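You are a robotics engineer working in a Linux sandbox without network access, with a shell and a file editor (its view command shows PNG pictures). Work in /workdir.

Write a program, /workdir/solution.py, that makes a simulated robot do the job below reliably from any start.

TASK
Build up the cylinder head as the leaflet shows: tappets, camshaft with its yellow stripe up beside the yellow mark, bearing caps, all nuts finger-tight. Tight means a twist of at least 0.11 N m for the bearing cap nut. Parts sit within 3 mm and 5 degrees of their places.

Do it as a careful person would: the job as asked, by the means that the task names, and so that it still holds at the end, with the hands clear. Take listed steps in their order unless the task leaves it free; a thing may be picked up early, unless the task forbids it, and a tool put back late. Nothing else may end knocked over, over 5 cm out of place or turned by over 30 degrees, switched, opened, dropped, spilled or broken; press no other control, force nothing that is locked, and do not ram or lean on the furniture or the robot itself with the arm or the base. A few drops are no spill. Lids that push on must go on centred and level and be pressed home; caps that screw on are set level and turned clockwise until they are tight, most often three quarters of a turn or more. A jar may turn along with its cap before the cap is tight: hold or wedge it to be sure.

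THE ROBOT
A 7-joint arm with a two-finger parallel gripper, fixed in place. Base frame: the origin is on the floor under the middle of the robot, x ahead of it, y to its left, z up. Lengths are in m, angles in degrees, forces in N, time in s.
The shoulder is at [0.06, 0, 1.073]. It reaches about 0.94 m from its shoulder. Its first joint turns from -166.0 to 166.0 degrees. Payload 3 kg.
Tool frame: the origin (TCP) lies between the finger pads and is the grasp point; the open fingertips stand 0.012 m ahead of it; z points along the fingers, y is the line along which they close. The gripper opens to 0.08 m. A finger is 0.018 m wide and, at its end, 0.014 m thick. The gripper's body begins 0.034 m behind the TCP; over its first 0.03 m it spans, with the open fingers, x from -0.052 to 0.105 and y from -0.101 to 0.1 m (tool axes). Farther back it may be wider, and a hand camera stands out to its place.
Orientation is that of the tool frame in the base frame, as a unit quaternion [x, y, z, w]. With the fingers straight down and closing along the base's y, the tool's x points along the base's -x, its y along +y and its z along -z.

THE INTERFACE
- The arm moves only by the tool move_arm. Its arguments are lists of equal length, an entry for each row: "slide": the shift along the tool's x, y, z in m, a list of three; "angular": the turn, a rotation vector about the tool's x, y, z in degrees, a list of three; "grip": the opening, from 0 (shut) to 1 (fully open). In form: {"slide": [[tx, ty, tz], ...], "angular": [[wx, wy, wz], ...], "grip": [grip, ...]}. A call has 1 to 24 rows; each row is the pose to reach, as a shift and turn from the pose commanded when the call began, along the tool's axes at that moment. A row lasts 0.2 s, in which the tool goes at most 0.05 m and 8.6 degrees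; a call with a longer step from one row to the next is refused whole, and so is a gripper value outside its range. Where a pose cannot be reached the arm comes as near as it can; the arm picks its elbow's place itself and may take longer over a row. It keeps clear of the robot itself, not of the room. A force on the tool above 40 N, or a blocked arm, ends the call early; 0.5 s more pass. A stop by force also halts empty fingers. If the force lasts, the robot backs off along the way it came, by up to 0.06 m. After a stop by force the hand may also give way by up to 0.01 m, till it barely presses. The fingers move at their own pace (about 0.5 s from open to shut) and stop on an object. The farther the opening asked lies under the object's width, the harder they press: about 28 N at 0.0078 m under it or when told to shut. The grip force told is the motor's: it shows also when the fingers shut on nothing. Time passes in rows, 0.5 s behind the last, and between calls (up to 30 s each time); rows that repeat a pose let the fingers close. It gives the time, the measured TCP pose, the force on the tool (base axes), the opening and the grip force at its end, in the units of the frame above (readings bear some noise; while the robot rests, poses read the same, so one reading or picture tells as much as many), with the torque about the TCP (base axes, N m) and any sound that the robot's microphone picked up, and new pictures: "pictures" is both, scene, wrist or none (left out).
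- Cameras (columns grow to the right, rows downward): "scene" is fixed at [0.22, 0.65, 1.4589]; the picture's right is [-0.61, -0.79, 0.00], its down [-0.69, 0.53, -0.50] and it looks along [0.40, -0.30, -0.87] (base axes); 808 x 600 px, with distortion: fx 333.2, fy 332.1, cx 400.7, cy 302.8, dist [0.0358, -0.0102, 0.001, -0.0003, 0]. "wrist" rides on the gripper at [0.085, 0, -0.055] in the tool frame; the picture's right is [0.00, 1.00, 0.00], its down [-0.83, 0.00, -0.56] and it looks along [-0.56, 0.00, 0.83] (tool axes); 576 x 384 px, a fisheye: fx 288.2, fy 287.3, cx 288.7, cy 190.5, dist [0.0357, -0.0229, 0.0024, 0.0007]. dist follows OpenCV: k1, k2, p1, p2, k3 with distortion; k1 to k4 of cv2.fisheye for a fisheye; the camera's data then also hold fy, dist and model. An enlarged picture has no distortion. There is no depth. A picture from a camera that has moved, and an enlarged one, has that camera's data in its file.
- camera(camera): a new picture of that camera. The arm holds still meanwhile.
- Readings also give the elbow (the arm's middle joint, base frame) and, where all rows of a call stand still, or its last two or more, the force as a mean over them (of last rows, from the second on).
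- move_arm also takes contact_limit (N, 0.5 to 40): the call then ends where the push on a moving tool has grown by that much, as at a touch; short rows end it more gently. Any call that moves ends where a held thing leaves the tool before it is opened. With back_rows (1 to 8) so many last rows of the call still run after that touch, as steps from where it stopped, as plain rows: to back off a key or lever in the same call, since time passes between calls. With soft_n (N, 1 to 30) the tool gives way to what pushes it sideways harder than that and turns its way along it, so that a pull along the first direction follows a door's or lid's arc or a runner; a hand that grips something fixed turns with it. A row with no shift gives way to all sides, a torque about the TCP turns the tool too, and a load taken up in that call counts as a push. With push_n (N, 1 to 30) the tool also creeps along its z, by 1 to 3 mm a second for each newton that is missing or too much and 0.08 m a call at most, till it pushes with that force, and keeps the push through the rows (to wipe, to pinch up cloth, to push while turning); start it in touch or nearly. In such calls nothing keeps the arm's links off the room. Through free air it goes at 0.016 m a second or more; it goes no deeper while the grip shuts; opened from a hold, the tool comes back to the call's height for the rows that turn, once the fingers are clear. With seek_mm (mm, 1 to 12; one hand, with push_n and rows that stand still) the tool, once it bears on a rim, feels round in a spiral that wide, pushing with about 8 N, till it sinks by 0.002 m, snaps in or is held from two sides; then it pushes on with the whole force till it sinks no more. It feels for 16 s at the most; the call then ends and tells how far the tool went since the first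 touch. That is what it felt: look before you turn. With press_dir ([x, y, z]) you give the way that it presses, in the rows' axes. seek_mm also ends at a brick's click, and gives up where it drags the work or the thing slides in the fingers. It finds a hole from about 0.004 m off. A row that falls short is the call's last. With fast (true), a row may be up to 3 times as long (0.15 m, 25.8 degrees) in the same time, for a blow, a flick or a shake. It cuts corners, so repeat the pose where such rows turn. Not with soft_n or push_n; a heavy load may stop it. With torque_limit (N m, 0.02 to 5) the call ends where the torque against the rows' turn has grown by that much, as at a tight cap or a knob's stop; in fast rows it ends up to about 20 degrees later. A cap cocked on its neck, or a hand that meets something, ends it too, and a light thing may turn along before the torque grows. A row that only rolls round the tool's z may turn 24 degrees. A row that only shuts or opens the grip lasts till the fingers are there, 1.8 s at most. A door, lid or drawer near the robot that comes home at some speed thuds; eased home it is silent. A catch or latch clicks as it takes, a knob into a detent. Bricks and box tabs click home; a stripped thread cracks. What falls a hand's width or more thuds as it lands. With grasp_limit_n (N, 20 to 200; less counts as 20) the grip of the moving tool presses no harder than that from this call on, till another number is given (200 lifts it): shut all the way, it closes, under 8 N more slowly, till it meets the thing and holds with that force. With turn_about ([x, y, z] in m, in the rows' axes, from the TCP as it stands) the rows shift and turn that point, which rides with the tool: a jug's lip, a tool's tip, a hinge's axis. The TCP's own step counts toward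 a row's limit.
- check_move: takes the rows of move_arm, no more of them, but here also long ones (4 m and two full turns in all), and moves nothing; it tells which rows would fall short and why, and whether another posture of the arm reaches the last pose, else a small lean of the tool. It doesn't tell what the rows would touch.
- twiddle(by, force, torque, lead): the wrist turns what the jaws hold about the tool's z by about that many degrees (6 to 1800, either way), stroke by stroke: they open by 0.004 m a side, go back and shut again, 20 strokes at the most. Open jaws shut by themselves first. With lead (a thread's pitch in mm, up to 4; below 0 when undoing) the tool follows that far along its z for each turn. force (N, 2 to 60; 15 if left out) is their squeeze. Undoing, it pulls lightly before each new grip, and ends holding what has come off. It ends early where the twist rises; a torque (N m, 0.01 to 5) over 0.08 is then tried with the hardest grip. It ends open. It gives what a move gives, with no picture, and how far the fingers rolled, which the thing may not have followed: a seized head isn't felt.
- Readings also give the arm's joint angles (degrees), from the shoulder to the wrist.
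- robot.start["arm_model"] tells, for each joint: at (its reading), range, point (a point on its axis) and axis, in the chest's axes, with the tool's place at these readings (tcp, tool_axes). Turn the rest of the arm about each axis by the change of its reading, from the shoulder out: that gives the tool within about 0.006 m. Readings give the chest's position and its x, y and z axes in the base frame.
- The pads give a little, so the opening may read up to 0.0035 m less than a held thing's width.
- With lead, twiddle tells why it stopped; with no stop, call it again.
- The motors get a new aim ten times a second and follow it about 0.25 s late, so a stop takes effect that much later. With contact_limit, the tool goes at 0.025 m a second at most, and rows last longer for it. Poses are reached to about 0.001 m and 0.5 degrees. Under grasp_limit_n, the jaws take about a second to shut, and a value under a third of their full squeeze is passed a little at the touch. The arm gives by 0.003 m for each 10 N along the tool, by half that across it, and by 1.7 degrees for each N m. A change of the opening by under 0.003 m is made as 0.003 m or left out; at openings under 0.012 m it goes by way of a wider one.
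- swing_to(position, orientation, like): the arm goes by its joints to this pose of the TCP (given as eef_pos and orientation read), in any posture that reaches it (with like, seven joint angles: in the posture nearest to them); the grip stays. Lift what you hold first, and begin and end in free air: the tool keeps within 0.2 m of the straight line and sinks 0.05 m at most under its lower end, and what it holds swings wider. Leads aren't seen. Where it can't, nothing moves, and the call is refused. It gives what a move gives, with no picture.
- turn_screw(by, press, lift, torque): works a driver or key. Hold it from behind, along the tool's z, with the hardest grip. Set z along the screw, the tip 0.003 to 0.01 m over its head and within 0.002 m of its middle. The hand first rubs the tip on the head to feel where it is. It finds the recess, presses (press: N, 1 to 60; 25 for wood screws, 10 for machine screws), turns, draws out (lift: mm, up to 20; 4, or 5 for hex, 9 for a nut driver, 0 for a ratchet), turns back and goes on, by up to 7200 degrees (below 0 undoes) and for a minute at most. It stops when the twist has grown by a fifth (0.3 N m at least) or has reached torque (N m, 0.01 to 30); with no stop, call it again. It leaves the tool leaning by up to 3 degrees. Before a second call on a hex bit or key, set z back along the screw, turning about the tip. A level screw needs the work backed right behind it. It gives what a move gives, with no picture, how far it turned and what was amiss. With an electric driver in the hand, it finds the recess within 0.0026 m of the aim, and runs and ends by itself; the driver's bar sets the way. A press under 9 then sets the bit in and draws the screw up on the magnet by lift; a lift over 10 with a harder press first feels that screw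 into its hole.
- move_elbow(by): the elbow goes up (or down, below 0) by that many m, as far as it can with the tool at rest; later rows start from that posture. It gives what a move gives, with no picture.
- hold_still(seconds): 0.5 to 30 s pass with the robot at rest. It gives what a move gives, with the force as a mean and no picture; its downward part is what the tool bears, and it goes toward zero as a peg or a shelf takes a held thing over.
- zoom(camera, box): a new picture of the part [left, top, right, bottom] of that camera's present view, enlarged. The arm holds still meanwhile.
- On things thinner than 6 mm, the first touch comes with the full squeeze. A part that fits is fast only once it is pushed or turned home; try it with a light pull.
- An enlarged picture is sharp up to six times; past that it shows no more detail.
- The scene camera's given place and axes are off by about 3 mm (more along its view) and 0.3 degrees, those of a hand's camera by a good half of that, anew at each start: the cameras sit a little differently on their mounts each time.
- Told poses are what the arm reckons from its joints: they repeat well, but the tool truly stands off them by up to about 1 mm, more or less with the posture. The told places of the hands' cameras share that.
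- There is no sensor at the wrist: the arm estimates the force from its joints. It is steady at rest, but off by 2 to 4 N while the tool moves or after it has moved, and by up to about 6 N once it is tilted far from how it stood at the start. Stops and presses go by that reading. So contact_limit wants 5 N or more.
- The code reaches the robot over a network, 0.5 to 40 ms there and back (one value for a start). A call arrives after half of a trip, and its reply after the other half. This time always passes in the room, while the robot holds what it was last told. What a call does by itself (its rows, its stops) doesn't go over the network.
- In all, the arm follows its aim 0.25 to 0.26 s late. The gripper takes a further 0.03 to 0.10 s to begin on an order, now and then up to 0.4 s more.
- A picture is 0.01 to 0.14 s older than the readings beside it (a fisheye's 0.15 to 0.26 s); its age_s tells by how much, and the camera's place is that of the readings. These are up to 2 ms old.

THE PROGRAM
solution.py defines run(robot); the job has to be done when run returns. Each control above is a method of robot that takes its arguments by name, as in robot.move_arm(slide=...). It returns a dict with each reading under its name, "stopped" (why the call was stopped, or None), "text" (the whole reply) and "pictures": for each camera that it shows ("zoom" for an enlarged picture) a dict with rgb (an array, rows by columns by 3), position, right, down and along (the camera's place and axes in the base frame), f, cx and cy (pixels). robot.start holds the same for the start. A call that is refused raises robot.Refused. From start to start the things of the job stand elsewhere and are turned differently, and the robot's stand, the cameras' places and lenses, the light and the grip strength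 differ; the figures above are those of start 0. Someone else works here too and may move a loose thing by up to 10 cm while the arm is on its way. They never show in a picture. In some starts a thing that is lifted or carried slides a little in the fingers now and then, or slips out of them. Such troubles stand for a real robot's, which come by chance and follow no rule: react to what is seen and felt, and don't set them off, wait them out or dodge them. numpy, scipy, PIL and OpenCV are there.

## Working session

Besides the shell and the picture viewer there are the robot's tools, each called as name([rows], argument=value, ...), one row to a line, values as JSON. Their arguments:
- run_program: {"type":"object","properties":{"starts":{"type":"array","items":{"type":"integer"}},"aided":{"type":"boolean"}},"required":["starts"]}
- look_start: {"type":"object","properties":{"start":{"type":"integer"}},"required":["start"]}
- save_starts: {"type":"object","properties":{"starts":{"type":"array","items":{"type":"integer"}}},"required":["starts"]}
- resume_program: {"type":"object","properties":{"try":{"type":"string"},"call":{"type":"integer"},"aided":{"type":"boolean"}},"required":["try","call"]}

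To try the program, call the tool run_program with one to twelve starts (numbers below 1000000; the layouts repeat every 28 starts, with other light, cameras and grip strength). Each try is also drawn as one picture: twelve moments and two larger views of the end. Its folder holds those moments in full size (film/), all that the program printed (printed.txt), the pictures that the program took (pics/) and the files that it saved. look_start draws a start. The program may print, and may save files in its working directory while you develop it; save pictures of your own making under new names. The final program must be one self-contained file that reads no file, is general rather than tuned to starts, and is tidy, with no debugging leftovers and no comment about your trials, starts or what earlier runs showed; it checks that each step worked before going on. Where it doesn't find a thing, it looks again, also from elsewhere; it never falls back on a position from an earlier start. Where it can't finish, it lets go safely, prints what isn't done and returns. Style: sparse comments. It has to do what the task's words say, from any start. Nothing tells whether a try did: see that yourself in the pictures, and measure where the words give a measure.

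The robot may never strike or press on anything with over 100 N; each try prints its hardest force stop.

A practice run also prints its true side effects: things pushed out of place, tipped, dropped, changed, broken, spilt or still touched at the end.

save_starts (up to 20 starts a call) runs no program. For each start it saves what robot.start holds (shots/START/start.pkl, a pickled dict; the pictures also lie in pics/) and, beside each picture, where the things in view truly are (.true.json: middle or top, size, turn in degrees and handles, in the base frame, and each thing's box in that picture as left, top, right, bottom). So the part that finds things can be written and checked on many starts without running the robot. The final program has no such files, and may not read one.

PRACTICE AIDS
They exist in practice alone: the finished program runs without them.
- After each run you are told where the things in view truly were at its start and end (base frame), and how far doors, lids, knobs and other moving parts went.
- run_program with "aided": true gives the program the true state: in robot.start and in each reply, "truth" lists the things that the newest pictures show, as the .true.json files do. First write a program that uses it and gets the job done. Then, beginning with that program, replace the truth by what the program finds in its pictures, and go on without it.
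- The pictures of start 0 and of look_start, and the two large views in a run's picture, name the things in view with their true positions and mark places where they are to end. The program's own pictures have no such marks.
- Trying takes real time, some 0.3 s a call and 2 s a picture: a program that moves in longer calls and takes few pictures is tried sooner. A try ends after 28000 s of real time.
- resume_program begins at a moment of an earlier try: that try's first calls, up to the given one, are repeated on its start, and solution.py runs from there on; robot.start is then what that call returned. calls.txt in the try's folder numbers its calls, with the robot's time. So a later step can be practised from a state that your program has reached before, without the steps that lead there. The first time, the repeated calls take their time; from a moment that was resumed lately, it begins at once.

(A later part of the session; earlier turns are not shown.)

```bash
cd /workdir && cat src/e_bench.py
```

```text
class Bench:
    """What lies where, as found with the wrist camera."""

    def __init__(self, arm):
        self.arm = arm
        self.level = BENCH
        self.head = self.tint = self.front = self.bare = None
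        self.views = []
        self.fixed = []
        self.loose = []
        self.fitted = []
        self.mistaken = []

    def blocks(self, but=None):
        return self.fixed + [b for part in self.loose + self.fitted if part is not but for b in part.blocks]

    def travel(self, goal):
        """Goes to the goal by the lowest route that is clear."""
        points, blocks = hand_points(max(self.arm.opening, self.arm.width)), self.blocks()
        for height in (0.19, 0.24, 0.31):
            route = self.arm.route(goal, self.level + height)
            aloft = [f for f in route if f.p[2] > self.level + height - MM]
            if self.head and all(clearance(f, points, blocks) > 0.015 for f in aloft):
                break
        self.arm.glide(route)

    def sweep(self, azimuths):
        if abs(azimuths[0] - azimuth(self.arm.pose.p)) > abs(azimuths[-1] - azimuth(self.arm.pose.p)):
            azimuths = azimuths[::-1]
        views = []
        for angle in azimuths:
            self.travel(self.arm.viewpoint(polar(angle, 0.6, self.level), 0.43, angle + 90, 24))
            views.append(self.arm.look())
        return views

    def plan(self, height, grain, screens=()):
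        views = [View(v.picture, self.arm, v.screens + list(screens)) for v in self.views]
        centre = self.head.p if self.head else SHOULDER
        return Plan(views, np.r_[centre[:2], self.level + height], 0.75 if self.head else 0.95, grain)

    def find_head(self):
        for azimuths in (range(-40, 96, 27), range(-148, -66, 27), range(122, 150, 27)):
            self.views += self.sweep(list(azimuths))
            plan = self.plan(DECK, 0.004)
            score, rough = plan.match(plan.rgb.mean(2) / 255, paint_head, 0.19, range(0, 180, 3))
            if score > 0.3 and self.measure_head(rough):
                return
        raise Unfinished('the cylinder head was not found')

    def measure_head(self, rough):
        """Fits the head, and with it the camera's seat on the hand, in views from all round."""
        arm, facing = self.arm, azimuth(rough.p)
        self.travel(arm.viewpoint(rough.p, 0.3, facing, 30))
        first = arm.look(rough.p, 0.19)
        guesses = [rough.raised(dz * MM).turned(a + flip)
                   for dz in range(-30, 31, 6) for a in range(-4, 5, 2) for flip in (0, 180)]
        fits = [fit(HEAD, f, [first], (3, 3, 6, 0, 0, 2)) for _, f in scan(HEAD, guesses, first, 0.02, 0.002)[:4]]
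        head, share = max(fits, key=lambda f: f[1])
        mark = first.sample(head.world(np.array([[(-163, y, 6) for y in range(-54, -32, 3)]]) * MM))[0]
        if share < 0.4 or yellowness(mark).mean() < 0.15:
            return False
        views = []
        for x, turn, tilt in ((-80, -80, 0), (80, 10, 34), (80, 100, 0), (-80, 190, 30)):
            arm.go(arm.viewpoint(head.at(x, 0, 0), 0.2 if tilt else 0.185, facing + turn, tilt))
            views.append(arm.look(head.at(x, 0, 0), 0.1))
        head, arm.mount = fit(HEAD, head, views + [first], (3, 3, 3, 0, 0, 1), mount=True)
        stud = Frame(head.at(0, -24, STUD + 12), down(facing + 90)).moved(np.r_[0, 7 * MM, 0, 0, 0, 0])
        arm.opening = 0
        arm.glide(arm.route(stud.raised(0.008), stud.p[2] + 0.04))
        error = arm.feel(stud.raised(-0.008)) - head.at(0, 0, STUD)[2]
        arm.go(arm.aim.raised(0.03))
        if abs(error) < 0.006:
            head, arm.mount = fit(HEAD, head.raised(error), views + [first], (3, 3, 0, 0, 0, 1), (1.5, 0.8, 0.5, 0.5), mount=True)
        head, share = fit(HEAD, head, views[::2], (1, 1, 0, 0, 0, 0.1), (0.6, 0.5))
        deck = first.sample(head.world(np.array([[(x, y, 0) for x in range(-135, 136, 9)] for y in (-52, 52)]) * MM))[0]
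        grey = np.median(deck.reshape(-1, 3), axis=0)
        arm.white = arm.white * grey.mean() / grey
        self.head, self.level = head, head.p[2] - DECK
        self.fixed = [Block(head, (-166, -70, -90), (166, 70, 0)), Block(head, (-135, -82, -90), (135, 82, -10)),
                      Block(head, (-172, -60, -30), (-155, -25, 8))]
        self.fixed += [Block(head, (-164, y - 3, 0), (164, y + 3, 6)) for y in (-63, 63)]
        self.fixed += [Block(head, (x - 3, -66, 0), (x + 3, 66, 6)) for x in (-161, 161)]
        self.fixed += [Block(head, (x - 9, -34, 0), (x + 9, 34, 24.5)) for x in SADDLES]
        self.fixed += [Block(head, (x - 4, y - 4, 0), (x + 4, y + 4, 54.5), 4 * MM) for x in SADDLES for y in (-24, 24)]
        return share > 0.4

    def survey(self):
        """Finds the bare bench, the leaflet, the camshaft and the small parts."""
        plan = self.plan(0, 0.005, [(HEAD, self.head)])
        gap = self.fixed[0].distance(plan.points)
        self.tint = np.median(chroma(plan.rgb[plan.seen & (gap > 0.03) & (gap < 0.15)]), axis=0)
        facing = azimuth(self.head.p) - 90
        paper = plan.rgb.min(2) / 255 * (saturation(plan.rgb) < 0.3)
        paper *= (gap < 0.45) & (apart(plan.points, SHOULDER) > apart(self.head.p, SHOULDER))
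        score, edge = plan.match(paper, paint_leaflet, 0.27, facing + np.arange(-60, 61, 3))
        if score > 0.5:
            self.fixed.append(Block(Frame(edge.p, edge.R @ rot('x', -22)), (-230, 0, 0), (230, 100, 300)))
        self.front = self.find_front(plan)
        self.bare = plan.points, plan.seen & self.ground(plan.rgb)[0] & self.within(plan.points)
        self.find_shaft()
        for kind in COUNTS:
            self.search(kind)

    def find_front(self, plan):
        """The bench's front edge, the longest straight step between head and robot; its y points off the bench."""
        head = self.head if self.head.local(SHOULDER)[1] > 0 else self.head.turned(180)
        x, y = np.moveaxis(head.local(plan.points)[..., :2], -1, 0)
        slope = np.gradient(cv2.GaussianBlur(np.log(plan.rgb.mean(2) + 10), (0, 0), 1))
        step = abs(slope[1] * head.R[0, 1] + slope[0] * head.R[1, 1]) * plan.seen
        edge = max(np.arange(0.12, 0.5, 0.005), key=lambda d: np.median(step[(abs(y - d) < 0.004) & (abs(x) < 0.5)]))
        return Frame(head.at(0, edge / MM, 0), head.R)

    def within(self, points):
        return (self.front.local(points)[..., 1] < 0) & (apart(points, self.head.p) < 0.6)

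    def find_shaft(self):
        plan = self.plan(0.035, 0.003)
        score, rough = plan.match(plan.rgb.mean(2) / 255, paint_camshaft, 0.19, range(0, 360, 3))
        self.loose = [p for p in self.loose if p.kind is not SHAFT]
        if score > 0.35:
            self.loose.append(Part(SHAFT, rough.raised(-0.006)))

    def missing(self, kind):
        return COUNTS[kind] - sum(p.kind is kind for p in self.loose + self.fitted)

    def on_head(self, part):
        return self.fixed[0].distance(part.frame.p) < 0.08 and part.frame.p[2] > self.head.p[2] - 0.01

    def screens(self, but=None):
        return [(HEAD, self.head)] + [(p.kind.shape, p.frame) for p in self.loose + self.fitted if p is not but]

    def search(self, kind, toppled=False):
        """Looks closer at the likely spots of the last sweep till no part of this kind is missing."""
        spots = self.spots(self.plan(2 * kind.half[2], 0.002, [(HEAD, self.head)]), kind)
        for _ in range(4):
            spots = [p for p in spots if all(b.distance(p) > 0.004 for b in self.blocks())]
            if not spots or self.missing(kind) <= 0:
                return
            centre = np.mean([p for p in spots[:COUNTS[kind] + 1] if apart(p, spots[0]) < 0.17], axis=0)
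            self.inspect(centre, [kind] * toppled)
            spots = [p for p in spots if apart(p, centre) > 0.12]

    def inspect(self, centre, toppled=(), turn=0):
        """Looks down on a patch of the bench and notes the parts there; the toppled kinds may lie any way up."""
        arm, centre = self.arm, np.r_[centre[:2], self.level + 0.01]
        self.travel(arm.viewpoint(centre, 0.33, azimuth(centre) + turn, 30))
        view = arm.look(centre, 0.19)
        before, hand = self.loose, view.screens
        view.screens = hand + [(HEAD, self.head)]
        self.loose = [p for p in before if p.kind is SHAFT or self.on_head(p) or not covers(view, p.frame.p)]
        toppled = {*toppled, *(p.kind for p in before if p not in self.loose and p.frame.tilt > 20)}
        for kinds, any_way, least in ((COUNTS, False, 0.5), (toppled, True, 0.45)):
            view.screens, hits = hand + self.screens(), []
            for kind in [kind for kind in kinds if self.missing(kind) > 0]:
                plan = Plan([view], np.r_[centre[:2], self.level + 2 * kind.half[2]], 0.25, 0.0015)
                for spot in self.spots(plan, kind)[:self.missing(kind) + 6]:
                    hits.append((kind, *match_part(kind, self.standing(kind, spot, view), view, 0.012 + 0.006 * any_way, any_way)))
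            for kind, frame, share in sorted(hits, key=lambda hit: -hit[2]):
                if (share > least and self.missing(kind) > 0 and all(b.distance(frame.p) > 0.003 for b in self.blocks())
                        and all(p.kind is not kind or apart(p.frame.p, frame.p) > 0.005 for p in self.mistaken)):
                    self.loose.append(Part(kind, frame))

    def examine(self, part):
        """Looks closely at a loose part and notes how it lies; forgets it if it isn't there."""
        kind, guess = part.kind, part.frame
        view = self.arm.look(guess.p, kind.size + 0.014)
        near = [(shape, place) for shape, place in self.screens(part) if shape in (HEAD, CAMSHAFT) or apart(place.p, guess.p) < 0.07]
        frame, share = match_part(kind, guess, view, 0.012, screens=near)
        if share < 0.6:
            leaning = [fit(kind.shape, f, [view], (3, 3, 3, 10, 10, 10), screens=near) for f in (frame, guess)]
            frame, share = max([(f, s - 0.06) for f, s in leaning] + [(frame, share)], key=lambda f: f[1])
        if share < 0.48:
            self.loose.remove(part)
            self.mistaken.append(part)
            return False
        # A tappet's outline is the same either way up, so it keeps the way it was last known to lie.
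        part.frame = frame.flipped() if kind in TAPPETS and frame.R[:, 2] @ (guess.R[:, 2] + 0.3 * UP) < 0 else frame
        return True

    def ground(self, rgb):
        """Which colours are the bench's, and which a tray's."""
        off = np.linalg.norm(chroma(rgb) - self.tint, axis=-1)
        return off < 0.05, (off > 0.07) & (saturation(rgb) > 0.35)

    def spots(self, plan, kind):
        """Patches of the kind's colour amid bench or tray."""
        window = (2 * round((kind.size + 0.02) / plan.grain) + 1,) * 2
        amid = cv2.blur((np.any(self.ground(plan.rgb), axis=0) * plan.seen).astype(np.float32), window)
        amid = amid > 0.55 * cv2.blur(plan.seen.astype(np.float32), window)
        return blobs(plan, kind, amid & (abs(apart(plan.points, SHOULDER) - 0.62) < 0.34) & self.within(plan.points))

    def standing(self, kind, spot, view):
        """The frame of a part that stands at the spot, on the bare bench or in a tray."""
        ring = np.array([[rot('z', a)[:, 0] * k for a in range(0, 360, 10)] for k in (0.8, 1.1, 1.4)])
        rgb, seen = view.sample(np.r_[spot[:2], self.level] + ring * (kind.size + 0.004))
        bench, tray = (mask[seen].sum() for mask in self.ground(rgb))
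        return Frame(np.r_[spot[:2], self.level + TRAY * (tray > bench) + kind.half[2]], np.eye(3))

    def measure_shaft(self, rough):
        """The camshaft's frame, its z through the stripe, or None if it isn't near the rough one."""
        arm, screens = self.arm, [(HEAD, self.head)]
        level = Frame(rough.p, rot('z', rough.yaw))
        across = azimuth(level.p) + wrap(level.yaw + 90 - azimuth(level.p), 180)
        self.travel(arm.viewpoint(level.at(-16, 0, 0), 0.3, across, 32))
        views = [arm.look(level.at(-16, 0, 0), 0.19)]
        guesses = [level.turned(a).raised(dz * MM) for a in np.arange(-4, 4.1, 1) for dz in (-8, 0, 8)]
        guesses = [level] + [f for _, f in scan(CAMSHAFT, guesses, views[0], 0.016, 0.002, screens)[:3]]
        frame, share = max((fit(CAMSHAFT, f, views, (3, 3, 4, 0, 2, 2), (1.5, 0.8, 0.5, 0.5), level.R, screens) for f in guesses),
                           key=lambda f: f[1])
        if share < 0.42:
            return None
        arm.go(arm.viewpoint(frame.at(-150, 0, 0), 0.22, across, 32))
        views.append(arm.look(frame.at(-140, 0, 0), 0.06))
        frame, share = fit(CAMSHAFT, frame, views, (2, 2, 4, 0, 2, 1), (1.5, 0.8, 0.5), level.R, screens)
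        angles = np.arange(-85, 85.1, 0.5)
        rim = np.array([[rot('x', a) @ (x * MM, 0, 22.3 * MM) for a in angles] for x in (-175.5, -173.5, -171.5)])
        yellow = yellowness(views[1].sample(frame.world(rim))[0]).mean(0)
        stripe = yellow > max(0.35, 0.5 * yellow.max())
        roll = angles[stripe].mean() if stripe.sum() > 8 else 179.0
        return Frame(frame.p, frame.R @ rot('x', roll)) if share > 0.42 else None

    def room(self, tool, opening, but=None):
        """How clear the hand is of everything at this pose; below zero if it can't be there."""
        points = hand_points(opening)
        if (not reachable(tool) or not reachable(tool.raised(HOVER))
                or tool.world(points)[:, 2].min() < self.level + 0.002 or tool.world(BODY)[:, 2].min() < self.level + 0.015):
            return -1.0
        return clearance(tool, points, self.blocks(but))

    def free_spots(self, near):
        """Bare spots of the bench with room for the hand, the handiest first."""
        points, bare = self.bare
        bare = cv2.morphologyEx(bare.astype(np.uint8), cv2.MORPH_CLOSE, np.ones((3, 3), np.uint8))
        points = points[(cv2.distanceTransform(bare, cv2.DIST_L2, 3) > 11) & (abs(apart(points, SHOULDER) - 0.57) < 0.17)][::7]
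        room = np.min([b.distance(points + UP * 0.03) for b in self.blocks()], axis=0)
        return points[np.argsort(apart(points, near) - 10 * np.minimum(room, 0.13))]
```

```bash
cd /workdir && cat src/f_job.py
```

```text
class Job:
    def __init__(self, robot):
        self.arm = Arm(robot)
        self.bench = Bench(self.arm)
        self.hold = None
        self.missed = []
        self.dropped = set()

    def seat(self, x, y, z):
        """A place on the head, facing the way that suits the wrist."""
        head = self.bench.head
        places = [Frame(head.at(x, y, z), head.R).turned(a) for a in (0, 180)]
        return min(places, key=lambda f: abs(wrap(f.yaw - azimuth(f.p) - 70)))

    def choose(self, parts, hand=None):
        """The handiest way to take one of the parts, keeping near the hand's pose if that is given."""
        bench = self.bench

        def cost(grasp):
            tool = grasp.tool
            return ((not grasp.final) * (100 + 2.5 * grasp.askew) + abs(grasp.tilt) + grasp.skew + abs(grasp.shift) / 2
                    + (abs(twist(tool) - twist(hand)) / 4 if hand else abs(twist(tool) - 90) / 20)
                    + 20 * apart(tool.p, SHOULDER) + 1500 * max(0, stretch(tool) - 0.7) - 1000 * bench.on_head(grasp.part)
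                    + sum(15 + 80 * (abs(wrap(f.yaw - tool.yaw, 180)) < 25) for f in self.missed if apart(f.p, tool.p) < 0.015))

        best = (np.inf, None)
        for price, grasp in sorted([(cost(g), g) for p in parts for g in grasps(p) if reachable(g.tool)], key=lambda o: o[0]):
            if price >= best[0]:
                break
            room = bench.room(grasp.tool, grasp.opening, grasp.part)
            price += 3 * max(0, 14 - room / MM) + 400 * (room < 0.002)
            if room > -0.003 and price < best[0] and bench.room(grasp.poised, grasp.opening, grasp.part) > 0.002:
                best = (price, grasp)
        return best[1]

    def take(self, kind):
        """Picks up a part of this kind so that it can be fitted, putting it right on the bench first if need be."""
        arm, bench = self.arm, self.bench
        for attempt in range(12):
            grasp = self.choose([p for p in bench.loose if p.kind is kind])
            if grasp is None:
                self.look_for(kind)
                continue
            part, hover, arm.opening = grasp.part, grasp.tool.raised(HOVER), grasp.opening
            bench.travel(hover)
            if not bench.examine(part):
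                self.missed.append(grasp.tool)
                bench.inspect(part.frame.p, [kind], 60 * (attempt % 3))
                continue
            grasp = self.choose([part], hover)
            if grasp and abs(twist(grasp.tool) - twist(hover)) < 35 and angle_between(grasp.tool.R[:, 2], hover.R[:, 2]) < 25:
                self.close_on(grasp)
                if grasp.final and self.right_way_up():
                    return
                self.dropped |= {kind} if grasp.askew > 15 else set()
                self.set_down()
        raise Unfinished(f'no {kind.name} could be taken')

    def close_on(self, grasp):
        arm, part = self.arm, grasp.part
        arm.opening = grasp.opening
        self.missed.append(grasp.tool)
        arm.go(grasp.poised)
        if arm.touch(grasp.tool, step=0.004) > 0.005:
            raise Mishap(f'the fingers met something above a {part.kind.name}')
        if not arm.grip(0) or not -3.5 * MM < arm.width - grasp.width < (3.5 if part.kind is NUT else 1.5) * MM:
            arm.grip(grasp.opening)
            raise Mishap(f'the fingers missed a {part.kind.name}')
        self.missed.pop()
        self.lift(part, grasp.closed.turned(30 * (grasp.final and part.kind is NUT and arm.width > 13.5 * MM)))

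    def lift(self, part, frame):
        """Takes over a part that the fingers have closed on."""
        self.hold = self.arm.pose.inv @ frame
        self.hold.p[1] = 0
        # Of the part's equal poses, the one that faces the way of the tool.
        self.hold.R = min((self.hold.R @ rot('z', a) for a in range(0, 360, part.kind.turn)), key=lambda R: R[0, 0])
        self.bench.loose.remove(part)
        self.arm.held = part
        self.arm.go(self.arm.aim.raised(0.03), 0.015)

    def check_hold(self):
        """Sees how the part sits in the fingers by now."""
        arm, kind = self.arm, self.arm.held.kind
        expected = arm.pose @ self.hold
        view = arm.look(expected.p, kind.size + 0.008)
        fits = [fit(kind.shape, expected.raised(-dz * MM), [view], (1, 1, 3, 0, 2, 0), (2, 1.2, 0.7, 0.5), arm.pose.R)
                for dz in (0, 3, 6)]
        frame, share = max(fits, key=lambda f: f[1])
        if np.linalg.norm(frame.R - expected.R) < 0.06:
            frame, share = fit(kind.shape, Frame(frame.p, expected.R), [view], (1, 1, 1, 0, 0, 0), (0.7, 0.5), arm.pose.R)
        if share > 0.4:
            self.hold = arm.pose.inv @ frame
            self.hold.p[1] = 0
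        return view

    def right_way_up(self):
        """Checks the top of a held tappet that may have tumbled."""
        kind = self.arm.held.kind
        if kind in TAPPETS and kind in self.dropped:
            view = self.check_hold()
            if shows_recess(kind, self.arm.pose @ self.hold, view):
                self.hold = self.hold.flipped()
                return False
        return True

    def tool_for(self, place):
        return place @ self.hold.inv

    def set_down(self):
        """Puts the held part on a free spot of the bench, turned as near to upright as the wrist allows."""
        arm, bench, part = self.arm, self.bench, self.arm.held
        opening = min(0.08, arm.width + 0.012)
        tilt = part.kind.righted(self.hold.R[:, 2], arm.pose.R[2], part.kind is CAP and arm.width < 0.06)[0]

        def lowest(spot, turn):
            """The pose in which the part rests on the spot, or as near above it as the hand's body allows."""
            R = down(azimuth(spot) + turn, tilt)
            tool = Frame(spot - R @ self.hold.p, R).raised(part.kind.depth(Frame(spot, R @ self.hold.R)))
            return tool.raised(max(0, bench.level + 0.007 - tool.world(BODY)[:, 2].min()))

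        for spot, turn in itertools.product(bench.free_spots(arm.pose.p)[:40], (twist(arm.aim), 170, 90, 0)):
            if stretch(lowest(spot, turn)) < 0.69 and bench.room(lowest(spot, turn).raised(0.009), opening) > 0.015:
                break
        else:
            raise Unfinished(f'no free spot to put down a {part.kind.name}')
        bench.travel(lowest(spot, turn).raised(0.025))
        self.check_hold()
        arm.go(lowest(spot, turn).raised(0.008))
        arm.touch(lowest(spot, turn).raised(-0.002), 5)
        arm.release(opening)
        place = Frame(spot, arm.pose.R @ self.hold.R)
        part.frame = place.raised(part.kind.depth(place))
        bench.loose.append(part)
        arm.go(arm.aim.raised(HOVER))

    def look_for(self, kind):
        bench = self.bench
        self.dropped.add(kind)
        bench.loose, bench.mistaken = [p for p in bench.loose if p.kind is not kind], []
        self.arm.opening = 0.08
        bench.views = bench.sweep([azimuth(bench.head.p) + a for a in range(-68, 69, 27)])
        bench.search(kind, toppled=True)

    def lower(self, seat, entry, inside, end):
        """Brings the held part down over its seat; the heights are counted from the seat."""
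        arm = self.arm
        self.bench.travel(self.tool_for(seat).raised(entry + 0.014))
        self.check_hold()
        arm.go(self.tool_for(seat).raised(entry + 0.004))
        kind = arm.held.kind
        if end + arm.touch(self.tool_for(seat).raised(end), 6 if kind is NUT else 10, 0.004 if kind is CAP else 0.002) > inside:
            if arm.seek() and kind is NUT:
                inside = entry + 0.002
        now = (arm.pose @ self.hold).p
        if now[2] - seat.p[2] > inside or apart(now, seat.p) > 0.0045:
            raise Mishap(f'a {kind.name} did not enter its place')

    def sight(self, kind, seat, heights):
        """Where a part is that was left at its seat, or None."""
        arm, bench = self.arm, self.bench
        view = arm.look(seat.p + UP * np.mean(heights) * MM, kind.size + 0.012)
        screens = [(HEAD, bench.head)] + [(CAMSHAFT, p.frame) for p in bench.fitted if p.kind is SHAFT]
        yaws = range(0, 60, 10) if kind is NUT else [0]
        guesses = [seat.raised(h * MM).turned(a) for h in heights for a in yaws]
        sigma = (0.5, 0.5, 2, 1, 1, 10 if kind is NUT else 0.5)
        fits = [fit(kind.shape, f, [view], sigma, (1.5, 0.8, 0.5), screens=screens)
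                for _, f in scan(kind.shape, guesses, view, 0.0007, 0.0007, screens)[:3]]
        frame, share = max(fits, key=lambda f: f[1])
        return frame if share > 0.4 else None

    def confirm(self, kind, seat, entry):
        """Notes the part as fitted if it sits home, else as loose again."""
        frame = self.sight(kind, seat, np.arange(-2, entry / MM + 3, 1.0))
        if frame and frame.p[2] - seat.p[2] < (0.005 if kind.turn == 10 else 0.0025):
            self.bench.fitted.append(Part(kind, frame))
            return
        if frame:
            self.bench.loose.append(Part(kind, frame))
        raise Mishap(f'a {kind.name} did not go home')

    def fit_tappet(self, kind, x):
        arm, seat = self.arm, self.seat(x, 0, -4.5)
        self.take(kind)
        self.lower(seat, 0.0175, 0.013, 0.009)
        arm.release(kind.least + 0.012)
        arm.go(arm.aim.raised(HOVER - 0.005))
        self.confirm(kind, seat, 0.0175)

    def fit_cap(self, x):
        arm, seat = self.arm, self.seat(x, 0, 34.5)
        self.take(CAP)
        self.lower(seat, 0.03, 0.004, -0.0015)
        arm.release(0.08)
        arm.go(arm.aim.raised(HOVER))
        self.confirm(CAP, seat, 0.03)

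    def shaft_move(self, part, seat):
        """Tool poses to take the camshaft and to lay it in, rolled as near to stripe up as they allow."""
        def poses(frame, yaw):
            found = []
            for lean in np.arange(-34, 34.1, 1):
                R = rot('z', frame.yaw) @ rot('x', lean) @ down(yaw)
                tool = Frame(frame.at(-31, 0, 0) - 0.005 * R[:, 2], R)
                room = self.bench.room(tool, 0.042, part)
                if room > 0.001:
                    found.append((abs(lean) / 10 + abs(twist(tool) - 50) / 50 + max(0, 10 - room / MM), lean, tool))
            return found

        roll = np.degrees(np.arctan2(part.frame.R[2, 1], part.frame.R[2, 2]))
        moves = [(a[0] + b[0] + 2 * abs(roll + b[1] - a[1]), a[2], b[2])
                 for yaw in (0, 180) for ends in [poses(seat, yaw)] for a in poses(part.frame, yaw) for b in ends]
        if not moves:
            raise Unfinished('the camshaft lies where the hand cannot take it')
        return min(moves, key=lambda m: m[0])[1:]

    def fit_shaft(self):
        arm, bench = self.arm, self.bench
        seat = Frame(bench.head.at(0, 0, 24), bench.head.R)
        for _ in range(4):
            part = next((p for p in bench.loose if p.kind is SHAFT), None)
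            frame = part and bench.measure_shaft(part.frame)
            if not frame:
                arm.opening = 0.08
                bench.views = bench.sweep([azimuth(bench.head.p) + a for a in range(-54, 55, 27)])
                bench.find_shaft()
                continue
            part.frame = frame
            home = all(np.linalg.norm(frame.at(x, 0, 0) - seat.at(x, 0, 0)) < 0.0028 for x in (-100, 100))
            if home and frame.tilt < 2:
                bench.loose.remove(part)
                bench.fitted.append(part)
                return
            start, end = self.shaft_move(part, seat)
            arm.opening = 0.042
            bench.travel(start.raised(HOVER))
            view = arm.look(frame.at(-31, 0, 0), 0.07)
            seen, share = fit(CAMSHAFT, frame, [view], (2, 2, 0.5, 0, 0, 1), axes=rot('z', frame.yaw), screens=[(HEAD, bench.head)])
            if share < 0.45:
                continue
            start = seen @ frame.inv @ start
            arm.go(start.raised(0.025))
            if arm.touch(start, step=0.004) > 0.004:
                raise Mishap('the fingers met something above the camshaft')
            arm.grip(0)
            if not 0.027 < arm.width < 0.039:
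                arm.grip(0.05)
                raise Mishap('the fingers missed the camshaft')
            self.lift(part, seen)
            place = Frame(seat.p, (end @ self.hold).R)
            place.R = seat.R @ rot('x', np.degrees(np.arctan2(place.R[2, 1], place.R[2, 2])))
            if not home:
                bench.travel(self.tool_for(place).raised(0.045))
            self.check_shaft_hold()
            arm.go(self.tool_for(place).raised(0.018))
            arm.go(self.tool_for(place).raised(0.016))
            arm.touch(self.tool_for(place).raised(-0.004), 8)
            arm.release(0.042)
            part.frame = place
            bench.loose.append(part)
            arm.go(arm.aim.raised(HOVER), 0.02)
        raise Mishap('the camshaft does not lie home with its stripe up')

    def check_shaft_hold(self):
        arm = self.arm
        expected, view = arm.pose @ self.hold, arm.look()
        fits = [fit(CAMSHAFT, Frame(expected.p + arm.pose.R[:, 2] * dz * MM, expected.R), [view], (1.5, 0.5, 3, 0, 3, 0.5),
                    axes=arm.pose.R) for dz in (0, 3)]
        frame, share = max(fits, key=lambda f: f[1])
        if share > 0.4:
            self.hold = arm.pose.inv @ frame

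    def fit_nut(self, x, y):
        arm, seat = self.arm, self.seat(x, y, 49.5)
        self.take(NUT)
        self.lower(seat, 0.0105, 0.0083, 0.004)
        arm.release(0.023)
        arm.go(arm.aim.raised(0.035))
        frame = self.sight(NUT, seat, np.arange(0, 13, 1.0))
        if not frame:
            raise Mishap('a nut is not on its stud')
        self.screw(seat, frame)
        arm.go(arm.aim.raised(0.035))
        self.confirm(NUT, seat, 0.0105)

    def screw(self, seat, nut):
        """Runs a nut down stroke by stroke, till the shut fingers ride up on its corners."""
        arm, yaw, height = self.arm, nut.yaw, nut.p[2] - seat.p[2]
        facing = azimuth(seat.p)

        def tool(yaw, height):
            return Frame(seat.p + UP * (max(height, 0) + 0.0108), down(yaw))

        for stroke in range(16):
            yaw = facing + 160 + wrap(yaw - facing - 160, 60)
            if stroke == 0:
                arm.go(tool(yaw, height + 0.012))
                arm.touch(tool(yaw, height))
            else:
                arm.spin(tool(yaw, height))
            arm.grip(0)
            flats = arm.width
            for turn in [220] if height > 0.0022 else [30] * 7:
                yaw, height = yaw - turn, height - PITCH * turn / 360
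                arm.spin(tool(yaw, height))
                if arm.width > flats + 0.0005:
                    arm.grip(0.023)
                    return
                flats = min(flats, arm.width)
            arm.grip(0.023)
        raise Mishap('a nut does not get tight')

    def insist(self, name, step, *args):
        for _ in range(6):
            try:
                return step(*args)
            except Mishap as mishap:
                print(f'{name}: {mishap}')
                with contextlib.suppress(Mishap):
                    self.recover(mishap)
        raise Unfinished(f'{name} failed repeatedly')

    def recover(self, mishap):
        """Frees the hand and takes a new look at the place of the mishap."""
        arm, where = self.arm, self.arm.pose.p
        fallen = {mishap.kind} - {SHAFT} if isinstance(mishap, Slipped) else set()
        self.dropped |= fallen
        arm.follow(arm.leg(arm.aim, arm.aim.raised(HOVER)))
        if arm.held:
            self.set_down()
        elif self.bench.bare:
            arm.opening = 0.08
            self.bench.inspect(where, fallen)

    def withdraw(self):
        """Leaves nothing in the fingers and the hand clear of the work."""
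        arm = self.arm
        with contextlib.suppress(Mishap, Unfinished, arm.robot.Refused):
            if arm.held:
                self.set_down()
        with contextlib.suppress(Mishap, arm.robot.Refused):
            if arm.held:
                arm.touch(Frame(np.r_[arm.aim.p[:2], self.bench.level], arm.aim.R), step=0.004)
            if arm.opening < arm.width + 0.004:
                arm.release(min(0.08, arm.width + 0.012))
            arm.follow(arm.leg(arm.aim, arm.aim.raised(max(0, self.bench.level + 0.25 - arm.aim.p[2]))))

    def run(self):
        steps = [('finding the head', self.bench.find_head), ('finding the parts', self.bench.survey)]
        steps += [(f'{kind.name} {i}', self.fit_tappet, kind, x) for kind in TAPPETS for i, x in enumerate(BORES[kind.name], 1)]
        steps += [('camshaft', self.fit_shaft)]
        steps += [(f'bearing cap {i}', self.fit_cap, x) for i, x in enumerate(SADDLES, 1)]
        steps += [(f'nut {i}', self.fit_nut, x, y) for i, (x, y) in enumerate(itertools.product(SADDLES, (-24, 24)), 1)]
        try:
            while steps:
                self.insist(*steps[0])
                steps.pop(0)
        except (Unfinished, self.arm.robot.Refused) as trouble:
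            print(f'Stopped: {trouble}. Not done: {", ".join(step[0] for step in steps)}.')
        self.withdraw()


def run(robot):
    Job(robot).run()
```

```bash
cd /workdir && cat src/z_dev.py mk.py dl.py drop.py noscrew.py t7.py t15.py t17.py ev.sh lg.sh; ls runs; df -h . | tail -1
```

```text
import time, traceback, pickle
TRUTH = {}
NAMES = {'large tappet': 'large silver tappet', 'small tappet': 'small black tappet', 'bearing cap': 'bearing cap', 'nut': 'bearing cap nut', 'camshaft': 'camshaft'}
LOG = open('log.txt', 'w')
STATE = {'calls': 0, 't': 0.0, 'truth': [], 'job': None}
def log(*a):
    print(f"[{STATE['calls']} {STATE['t']:.0f}s]", *a, file=LOG, flush=True)
def r1(x, n=1):
    return np.round(np.asarray(x, float), n).tolist()
class Spy:
    def __init__(self, robot):
        self.r, self.start, self.Refused = robot, robot.start, robot.Refused
        if RESUME: STATE['calls'] = RESUME[1]
    def __getattr__(self, name):
        def call(**k):
            r = getattr(self.r, name)(**k)
            STATE['calls'] += 1; STATE['t'] = r.get('time_s', STATE['t'])
            if r.get('truth'): STATE['truth'] = r['truth']
            if r.get('truth') and name != 'move_arm':
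                for x in r['truth']:
                    key = (x['name'], tuple(x['centre']))
                    if x.get('tilt', 0) > 8 and x['name'] in NAMES.values() and key not in TRUTH:
                        TRUTH[key] = 1; log('TILTED', x['name'], x['centre'], x['yaw'], x['tilt'])
            if name == 'move_arm':
                extra = [x for x in r['text'].split('\n') if x.split(':')[0] not in ('time_s', 'eef_pos', 'orientation', 'wrist_force', 'moment', 'width', 'gripper_force', 'joint angles', 'elbow', 'chest position', 'chest axes', 'mean force', "joints allow a turn about the tool's z of")]
                opts = {a: b for a, b in k.items() if a not in ('slide', 'angular', 'grip', 'press_dir')}
                log('  mv', len(k['grip']), opts or '', r['eef_pos'], 'F', r['wrist_force'], 'Mz', r['moment'][2], 'w', r['width'], r['gripper_force'], 'j', [round(x) for x in r['joint angles']], 'elb', round(r['elbow'][2], 2), ('STOP ' + r['stopped'][:90]) if r['stopped'] else '', str([x for x in extra if not x.startswith('stopped in')] or '')[:400])
            else:
                log('  ', name)
            return r
        return call
def versus(kind, frame):
    t = [x for x in STATE['truth'] if x['name'] == NAMES[kind.name]]
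    if not t: return ''
    p = frame.at(-16, 0, 0) if kind is SHAFT else frame.p
    x = min(t, key=lambda x: np.linalg.norm(x['centre'] - p))
    return f"err {r1((p - x['centre']) / MM)} yaw {wrap(frame.yaw - x['yaw'] - (30 if kind is NUT else 0), kind.turn):.1f} true tilt {x['tilt']}"
_fit = fit
def fit(shape, start, views, sigma, *a, **k):
    f, s = _fit(shape, start, views, sigma, *a, **k)
    if len(a) > 1: k['axes'] = a[1]
    kind = next((x for x in (LARGE, SMALL, CAP, NUT, SHAFT) if x.shape is shape), None)
    d = start.inv @ f
    if np.ndim(s) or s > 0.45 or sigma[2]: log('fit', kind.name if kind else 'head', r1(f.p / MM), f'yaw {f.yaw:.2f} tilt {f.tilt:.1f}', 'moved', r1((f.p - start.p) @ k.get('axes', np.eye(3)) / MM), r1(Rotation.from_matrix(f.R @ start.R.T).as_rotvec(degrees=True) @ k.get('axes', np.eye(3))), 'share', r1(s, 2) if np.ndim(s) == 0 else (r1(s[:3] / MM, 2), r1(np.degrees(s[3:]), 2)), versus(kind, f) if kind else '')
    STATE.setdefault('fits', []).append((STATE['calls'], kind.name if kind else 'head', f.p, f.R, start.p, start.R, s))
    return f, s
_sr = shows_recess
def shows_recess(kind, frame, view):
    away = heading(frame.local(view.eye.p)) + 180
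    arc = np.array([rot('z', away + a)[:, 0] for a in np.arange(-60, 60.1, 0.5)]) * (kind.half[0] - 2.2 * MM)
    rgb = view.sample(frame.world(arc[:, None] + UP * (kind.half[2] - np.arange(1.5, 3.6, 0.1) * MM)[:, None]))[0]
    log('RECESS', kind.name, round(100 * np.percentile(np.ptp(cv2.blur(np.log(rgb.mean(2) + 20), (5, 21)), axis=1), 80), 1), versus(kind, frame))
    return _sr(kind, frame, view)
_print = print
def print(*a, **k):
    _print(*a, **k)
    if 'file' not in k: log('PRINT', *a)
_run = run
_init = Job.__init__
def _new(self, robot):
    STATE['job'] = self
    _init(self, robot)
Job.__init__ = _new
RESUME = None
_look = Arm.look
def _lk(self, *a):
    v = _look(self, *a)
    STATE.setdefault('looks', {})[STATE['calls']] = (v.told.p, (self.pose.p, self.pose.R), self.width)
    STATE.setdefault('truths', {})[STATE['calls']] = STATE['truth']
    return v
Arm.look = _lk
KINDS = {k.name: k for k in (LARGE, SMALL, CAP, NUT, SHAFT)}
def fr(f): return (f.p, f.R)
def snapshot(j):
    b, a = j.bench, j.arm
    return dict(step=STATE.get('step', 0), camera=fr(a.camera), mount=a.mount, white=a.white, aim=fr(a.aim), opening=a.opening, head=fr(b.head), level=b.level, tint=b.tint, bare=b.bare, front=fr(b.front),
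                fixed=[(fr(x.frame), x.half, x.corner) for x in b.fixed], loose=[(p.kind.name, fr(p.frame)) for p in b.loose], fitted=[(p.kind.name, fr(p.frame)) for p in b.fitted])
def restore(j, d):
    b, a = j.bench, j.arm
    a.mount, a.white, a.aim, a.opening = d['mount'], d['white'], Frame(*d['aim']), d['opening']
    a.camera = Frame(*d['camera'])
    b.head, b.level, b.tint, b.bare = Frame(*d['head']), d['level'], d['tint'], d['bare']
    b.front = Frame(*d['front']) if 'front' in d else Frame(b.head.at(0, -265, 0), b.head.turned(180).R)
    b.bare = b.bare[0], b.bare[1] & b.within(b.bare[0])
    for f, h, c in d['fixed']:
        x = Block(b.head, (0, 0, 0), (1, 1, 1)); x.frame, x.half, x.corner = Frame(*f), h, c; b.fixed.append(x)
    b.loose = [Part(KINDS[k], Frame(*f)) for k, f in d['loose']]; b.fitted = [Part(KINDS[k], Frame(*f)) for k, f in d['fitted']]
    STATE['skip'] = d['step']
_insist = Job.insist
def _ins(self, name, *a):
    if name.startswith('finding'): return _insist(self, name, *a)
    step = STATE.get('step', 0)
    if step >= STATE.get('skip', 0):
        n = STATE['calls']
        log('STEP', step, name, a[1:] and [getattr(x, 'name', x) for x in a[1:]], 'call', n)
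        pickle.dump(snapshot(self), open(f'ckpt_{n}.pkl', 'wb'))
        _insist(self, name, *a)
    STATE['step'] = step + 1
Job.insist = _ins
_close = Job.close_on
def _cl(self, g):
    log('GRASP', g.part.kind.name, r1(g.part.frame.p / MM, 0), 'lies', round(g.part.frame.tilt), 'final', g.final, 'tilt', g.tilt, 'askew', round(g.askew), 'shift', g.shift, 'w', r1(g.width / MM), 'room', r1(self.bench.room(g.tool, g.opening, g.part) / MM), versus(g.part.kind, g.part.frame))
    _close(self, g)
Job.close_on = _cl
_inspect = Bench.inspect
def _in(self, centre, toppled=(), turn=0):
    _inspect(self, centre, toppled, turn)
    log('INSPECT', r1(centre[:2], 3), [k.name for k in toppled], 'missing', [self.missing(k) for k in COUNTS])
Bench.inspect = _in
def run(robot):
    if RESUME:
        Bench.find_head = lambda self: None
        Bench.survey = lambda self: restore(STATE['job'], pickle.load(open(f'/workdir/runs/{RESUME[0]}/ckpt_{RESUME[1]}.pkl', 'rb')))
    t0 = time.time()
    try:
        _run(Spy(robot))
    except Exception:
        print(traceback.format_exc()[-900:])
    j = STATE['job']; b = j.bench
    pickle.dump({'fits': STATE.get('fits'), 'looks': STATE.get('looks'), 'truths': STATE.get('truths'), 'mount': j.arm.mount, 'white': j.arm.white, 'head': b.head and (b.head.p, b.head.R), 'tint': getattr(b, 'tint', None),
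                 'loose': [(p.kind.name, p.frame.p, p.frame.R) for p in b.loose], 'leaflet': (b.fixed[-1].frame.p, b.fixed[-1].frame.R) if b.fixed else None}, open('state.pkl', 'wb'))
    _print('real', round(time.time() - t0), 'cpu', round(time.process_time()), 'loose', len(b.loose), 'fitted', len(b.fitted))
import sys
from dl import build
a=sys.argv[1:]
extra=''
if 'final' not in a:
    extra=open('/workdir/src/z_dev.py').read()
    if a and a[0][0].isdigit():
        extra+=f"RESUME = ({a[0]!r}, {a[1]})\n"; a=a[2:]
    extra+=''.join(open(f).read() for f in a)
open('/workdir/solution.py','w').write(build(extra))
import py_compile; py_compile.compile('/workdir/solution.py',doraise=True)
import json,glob,os,sys,cv2,numpy as np
def build(extra=''):
    src=''.join(open(f).read()+'\n\n' for f in sorted(glob.glob('/workdir/src/[a-y]_*.py')))
    return src.rstrip('\n')+'\n'+extra
def pic(f):
    f=f.rsplit('.',1)[0] if f.endswith(('.png','.json')) else f
    p=json.load(open(f+'.json')); p['rgb']=cv2.imread(f+'.png')[:,:,::-1].copy(); return p
def pics(run,pat='*'):
    fs=glob.glob(f'/workdir/runs/{run}/pics/{pat}.png')
    return sorted(fs,key=lambda f:int(os.path.basename(f).split('_')[0]))
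def truth0(s):
    t=[]
    for f in glob.glob(f'/workdir/shots/{s%28}/pics/*.true.json'):
        for x in json.load(open(f))['things']:
            if not any(x['centre']==y['centre'] for y in t): t.append(x)
    return t
def save(ims,cols,out='/workdir/v/a.png'):
    ims=[np.clip(i,0,255).astype(np.uint8) for i in ims]
    ims=[i if i.ndim==3 else cv2.cvtColor(i,cv2.COLOR_GRAY2RGB) for i in ims]
    H=max(i.shape[0] for i in ims);W=max(i.shape[1] for i in ims)
    ims=[cv2.copyMakeBorder(i,0,H-i.shape[0],0,W-i.shape[1],0) for i in ims]
    while len(ims)%cols: ims.append(np.zeros_like(ims[0]))
    cv2.imwrite(out,np.vstack([np.hstack(ims[i:i+cols]) for i in range(0,len(ims),cols)])[:,:,::-1])
def hand_of(g,v,width):
    cam=g['Frame']([0.085,0,-0.055],np.array([[0,1,0],[-0.827,0,-0.5622],[-0.5622,0,0.827]]).T)
    return [(g['finger_shape'](width), v.told@cam.inv)]
def draw(view,shape,frame,screens=(),col=(0,255,0),im=None):
    im=view.rgb.copy() if im is None else im
    P,T=shape.edges(frame,view.eye.p,list(screens)+view.screens)
    for u,v in view.project(frame.world(P)):
        if abs(u)<3000 and abs(v)<3000: cv2.circle(im,(int(u*8),int(v*8)),8,col,-1,shift=3)
    return im
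def callpics(run):
    """call number -> picture file"""
    cs=[l.split() for l in open(f'/workdir/runs/{run}/calls.txt')]
    out={}
    for name in ('zoom','wrist'):
        ns=[int(c[0]) for c in cs if c[-1]==('zoom' if name=='zoom' else 'camera')]
        fs=[f for f in pics(run,'*_'+name) if not os.path.basename(f).startswith('000_')]
        out.update(zip(ns[len(ns)-len(fs):],fs))
    return out
def show(run,calls,cols=3,size=None):
    m=callpics(run); ims=[]
    for c in calls:
        im=pic(m[c])['rgb']
        if size: im=cv2.resize(im,(size,round(size*im.shape[0]/im.shape[1])),interpolation=cv2.INTER_AREA)
        cv2.putText(im,str(c),(5,22),0,0.8,(0,255,0),2); ims.append(im)
    save(ims,cols)
class Past:
    """views of a finished run, as the program had them"""
    def __init__(self,g,key):
        import pickle,re
        self.g=g; self.run=glob.glob(f'/workdir/runs/{key}*')[0].split('/')[-1]
        self.st=st=pickle.load(open(f'/workdir/runs/{self.run}/state.pkl','rb'))
        self.mount,self.white=st['mount'],st['white']; self.m=callpics(self.run)
        self.head=st['head'] and g['Frame'](*st['head'])
    def view(self,c):
        g=self.g; P=pic(self.m[c]); pos,R,w=self.st['looks'][c] if 'looks' in self.st else (None,None,None)
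        return g['View'](dict(P,position=pos),self,[(g['finger_shape'](w),g['Frame'](*R))]) if pos is not None else g['View'](P,self)

import random
_lift = Job.lift
DROPS = {}
def _lf(self, part, frame):
    _lift(self, part, frame)
    arm, kind = self.arm, part.kind
    rng = STATE.setdefault('rng', random.Random(int(self.bench.head.p[0] * 1e5)))
    step = STATE.get('step', 0)
    if step in DROPS: return
    DROPS[step] = 1
    if rng.random() < DROP_P.get(kind.name, 0):
        h = rng.uniform(0.02, 0.13)
        goal = arm.aim.raised(h)
        if kind is not SHAFT:
            for _ in range(20):
                g = Frame(goal.p + UP * 0.02, down(azimuth(goal.p) + twist(goal), rng.uniform(-25, 60), rng.uniform(-15, 15)))
                if reachable(g) and self.bench.room(g, 0.08) > 0.01: goal = g; break
        arm.go(arm.aim.raised(h)); arm.go(goal)
        arm.held = None
        arm.grip(min(0.08, arm.width + 0.02))
        log('DROP', kind.name, round(h, 3))
        raise Slipped(kind)
Job.lift = _lf
DROP_P = {'large tappet': 0.5, 'small tappet': 0.5, 'bearing cap': 0.5, 'nut': 0.4, 'camshaft': 0.0}

Job.screw = lambda self, seat, nut: None
_confirm = Job.confirm
Job.confirm = lambda self, kind, seat, entry: self.bench.fitted.append(Part(NUT, seat.raised(0.007))) if kind is NUT else _confirm(self, kind, seat, entry)
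from dl import *; import pickle
exec(build())
KINDS = {k.name: k for k in (LARGE, SMALL, CAP, NUT, SHAFT)}
def load(run, call):
    d=pickle.load(open(f'/workdir/runs/{run}/ckpt_{call}.pkl','rb'))
    b=Bench(None)
    b.head, b.level, b.tint, b.bare = Frame(*d['head']), d['level'], d['tint'], d['bare']
    b.front = Frame(*d['front']) if 'front' in d else Frame(b.head.at(0, -260, 0), b.head.turned(180).R)
    for f, h, c in d['fixed']:
        x = Block(b.head, (0, 0, 0), (1, 1, 1)); x.frame, x.half, x.corner = Frame(*f), h, c; b.fixed.append(x)
    b.loose = [Part(KINDS[k], Frame(*f)) for k, f in d['loose']]; b.fitted = [Part(KINDS[k], Frame(*f)) for k, f in d['fitted']]
    return b
def job(b):
    j=Job.__new__(Job); j.bench=b; j.missed=[]; j.dropped=set(); return j
from dl import *; import pickle
exec(build())
def bench_of(run):
    P=Past(globals(),run); b=Bench(P); b.head=P.head; b.level=b.head.p[2]-DECK
    cs=[c for c in sorted(P.st['looks']) if c<25 and 'wrist' in P.m.get(c,'')]
    b.views=[P.view(c) for c in cs]
    ck=sorted(glob.glob(f'runs/{run}/ckpt_*.pkl'),key=lambda f:int(f.split('_')[-1][:-4]))
    b.parts=[Frame(*f) for k,f in pickle.load(open(ck[0],'rb'))['loose']] if ck else []
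    b.fixed=[Block(b.head, (-166, -70, -90), (166, 70, 0))]
    return b
RUNS=[d.split('/')[1] for d in sorted(glob.glob('runs/028_*')+glob.glob('runs/032_*'))]
def aligned(b,plan,im):
    n=im.shape[0]; M=cv2.getRotationMatrix2D((n/2-.5,n/2-.5),b.head.yaw,1)
    return cv2.warpAffine(im,M,(n,n))[::-1][70:250]
if __name__=='__main__':
    ims=[]
    for run in RUNS:
        b=bench_of(run); plan=b.plan(0,0.005,[(HEAD,b.head)])
        im=np.ascontiguousarray(aligned(b,plan,plan.rgb)); cv2.putText(im,run[-2:],(2,12),0,0.45,(0,255,0),1); ims.append(cv2.resize(im,None,fx=1.3,fy=1.3))
    save(ims,4)
from t7 import *
for c in (291,316):
    b=load('033_start17',c); print([(p.kind.name,p.frame.p.round(3).tolist()) for p in b.loose])
P=Past(globals(),'033_start17')
b.arm=P; b.views=[P.view(c) for c in range(317,331) if c in P.m]
plan=b.plan(0.02,0.002,[(HEAD,b.head)]); im=plan.rgb.copy()
for i,s in enumerate(b.spots(plan,CAP)):
    u,v=((s-plan.points[0,0])[:2]/plan.grain).astype(int); cv2.putText(im,str(i),(u,v),0,0.5,(0,255,0),1)
save([im,P.view(303).rgb],2)
#!/bin/bash
# events of one run: ev.sh 033_start16 [from call] [to call]
grep -h "STEP\|PRINT\|GRASP\|DROP\|INSPECT\|RECESS\|TILTED\|passed its\|out of reach\|blocked\|left the tool" /workdir/runs/$1*/log.txt | awk -v a=${2:-0} -v b=${3:-99999} '{n=substr($1,2)+0; if(n>=a && n<=b) print}' | sed 's/ tappet//g; s/bearing //g; s/true tilt/tt/; s/ [0-9]*s\]/]/' | cut -c1-${4:-150}
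#!/bin/bash
# summary of a batch
for d in /workdir/runs/$1_*; do echo "== $(basename $d) $(grep -h 'fit head.*share (' $d/log.txt | awk '{print $7}' | tr -d ']' | tr '\n' ' ') seeks $(grep -c seek_mm $d/log.txt)"; grep -h "PRINT\|passed its limit\|out of reach\|blocked" $d/log.txt | grep -v Traceback | cut -c1-${2:-170} | head -${3:-8}; done
002_start1
004_start0
005_start0
006_start0
007_start0
008_start0
009_start0
010_start0
011_start0
012_start0
013_start0
014_start0
014_start1
014_start10
014_start11
014_start2
014_start3
014_start4
014_start5
014_start6
014_start7
014_start8
014_start9
015_start9
016_start9
017_start6
018_start6
019_start6
020_start6
021_start0
021_start1
021_start2
021_start3
022_start0
022_start1
022_start2
023_start0
023_start1
023_start2
024_start0
024_start1
024_start2
024_start3
024_start4
024_start5
024_start7
024_start8
025_start0
026_start10
027_start10
028_start10
028_start12
028_start13
028_start14
028_start15
028_start16
028_start17
028_start18
028_start19
028_start20
029_start16
030_start16
031_start17
032_start21
032_start22
032_start23
032_start24
032_start25
032_start26
033_start16
033_start17
033_start20
033_start22
033_start24
033_start26
034_start16
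035_start22
036_start22
/dev/vda        252G  4.1G   78G   5% /
```

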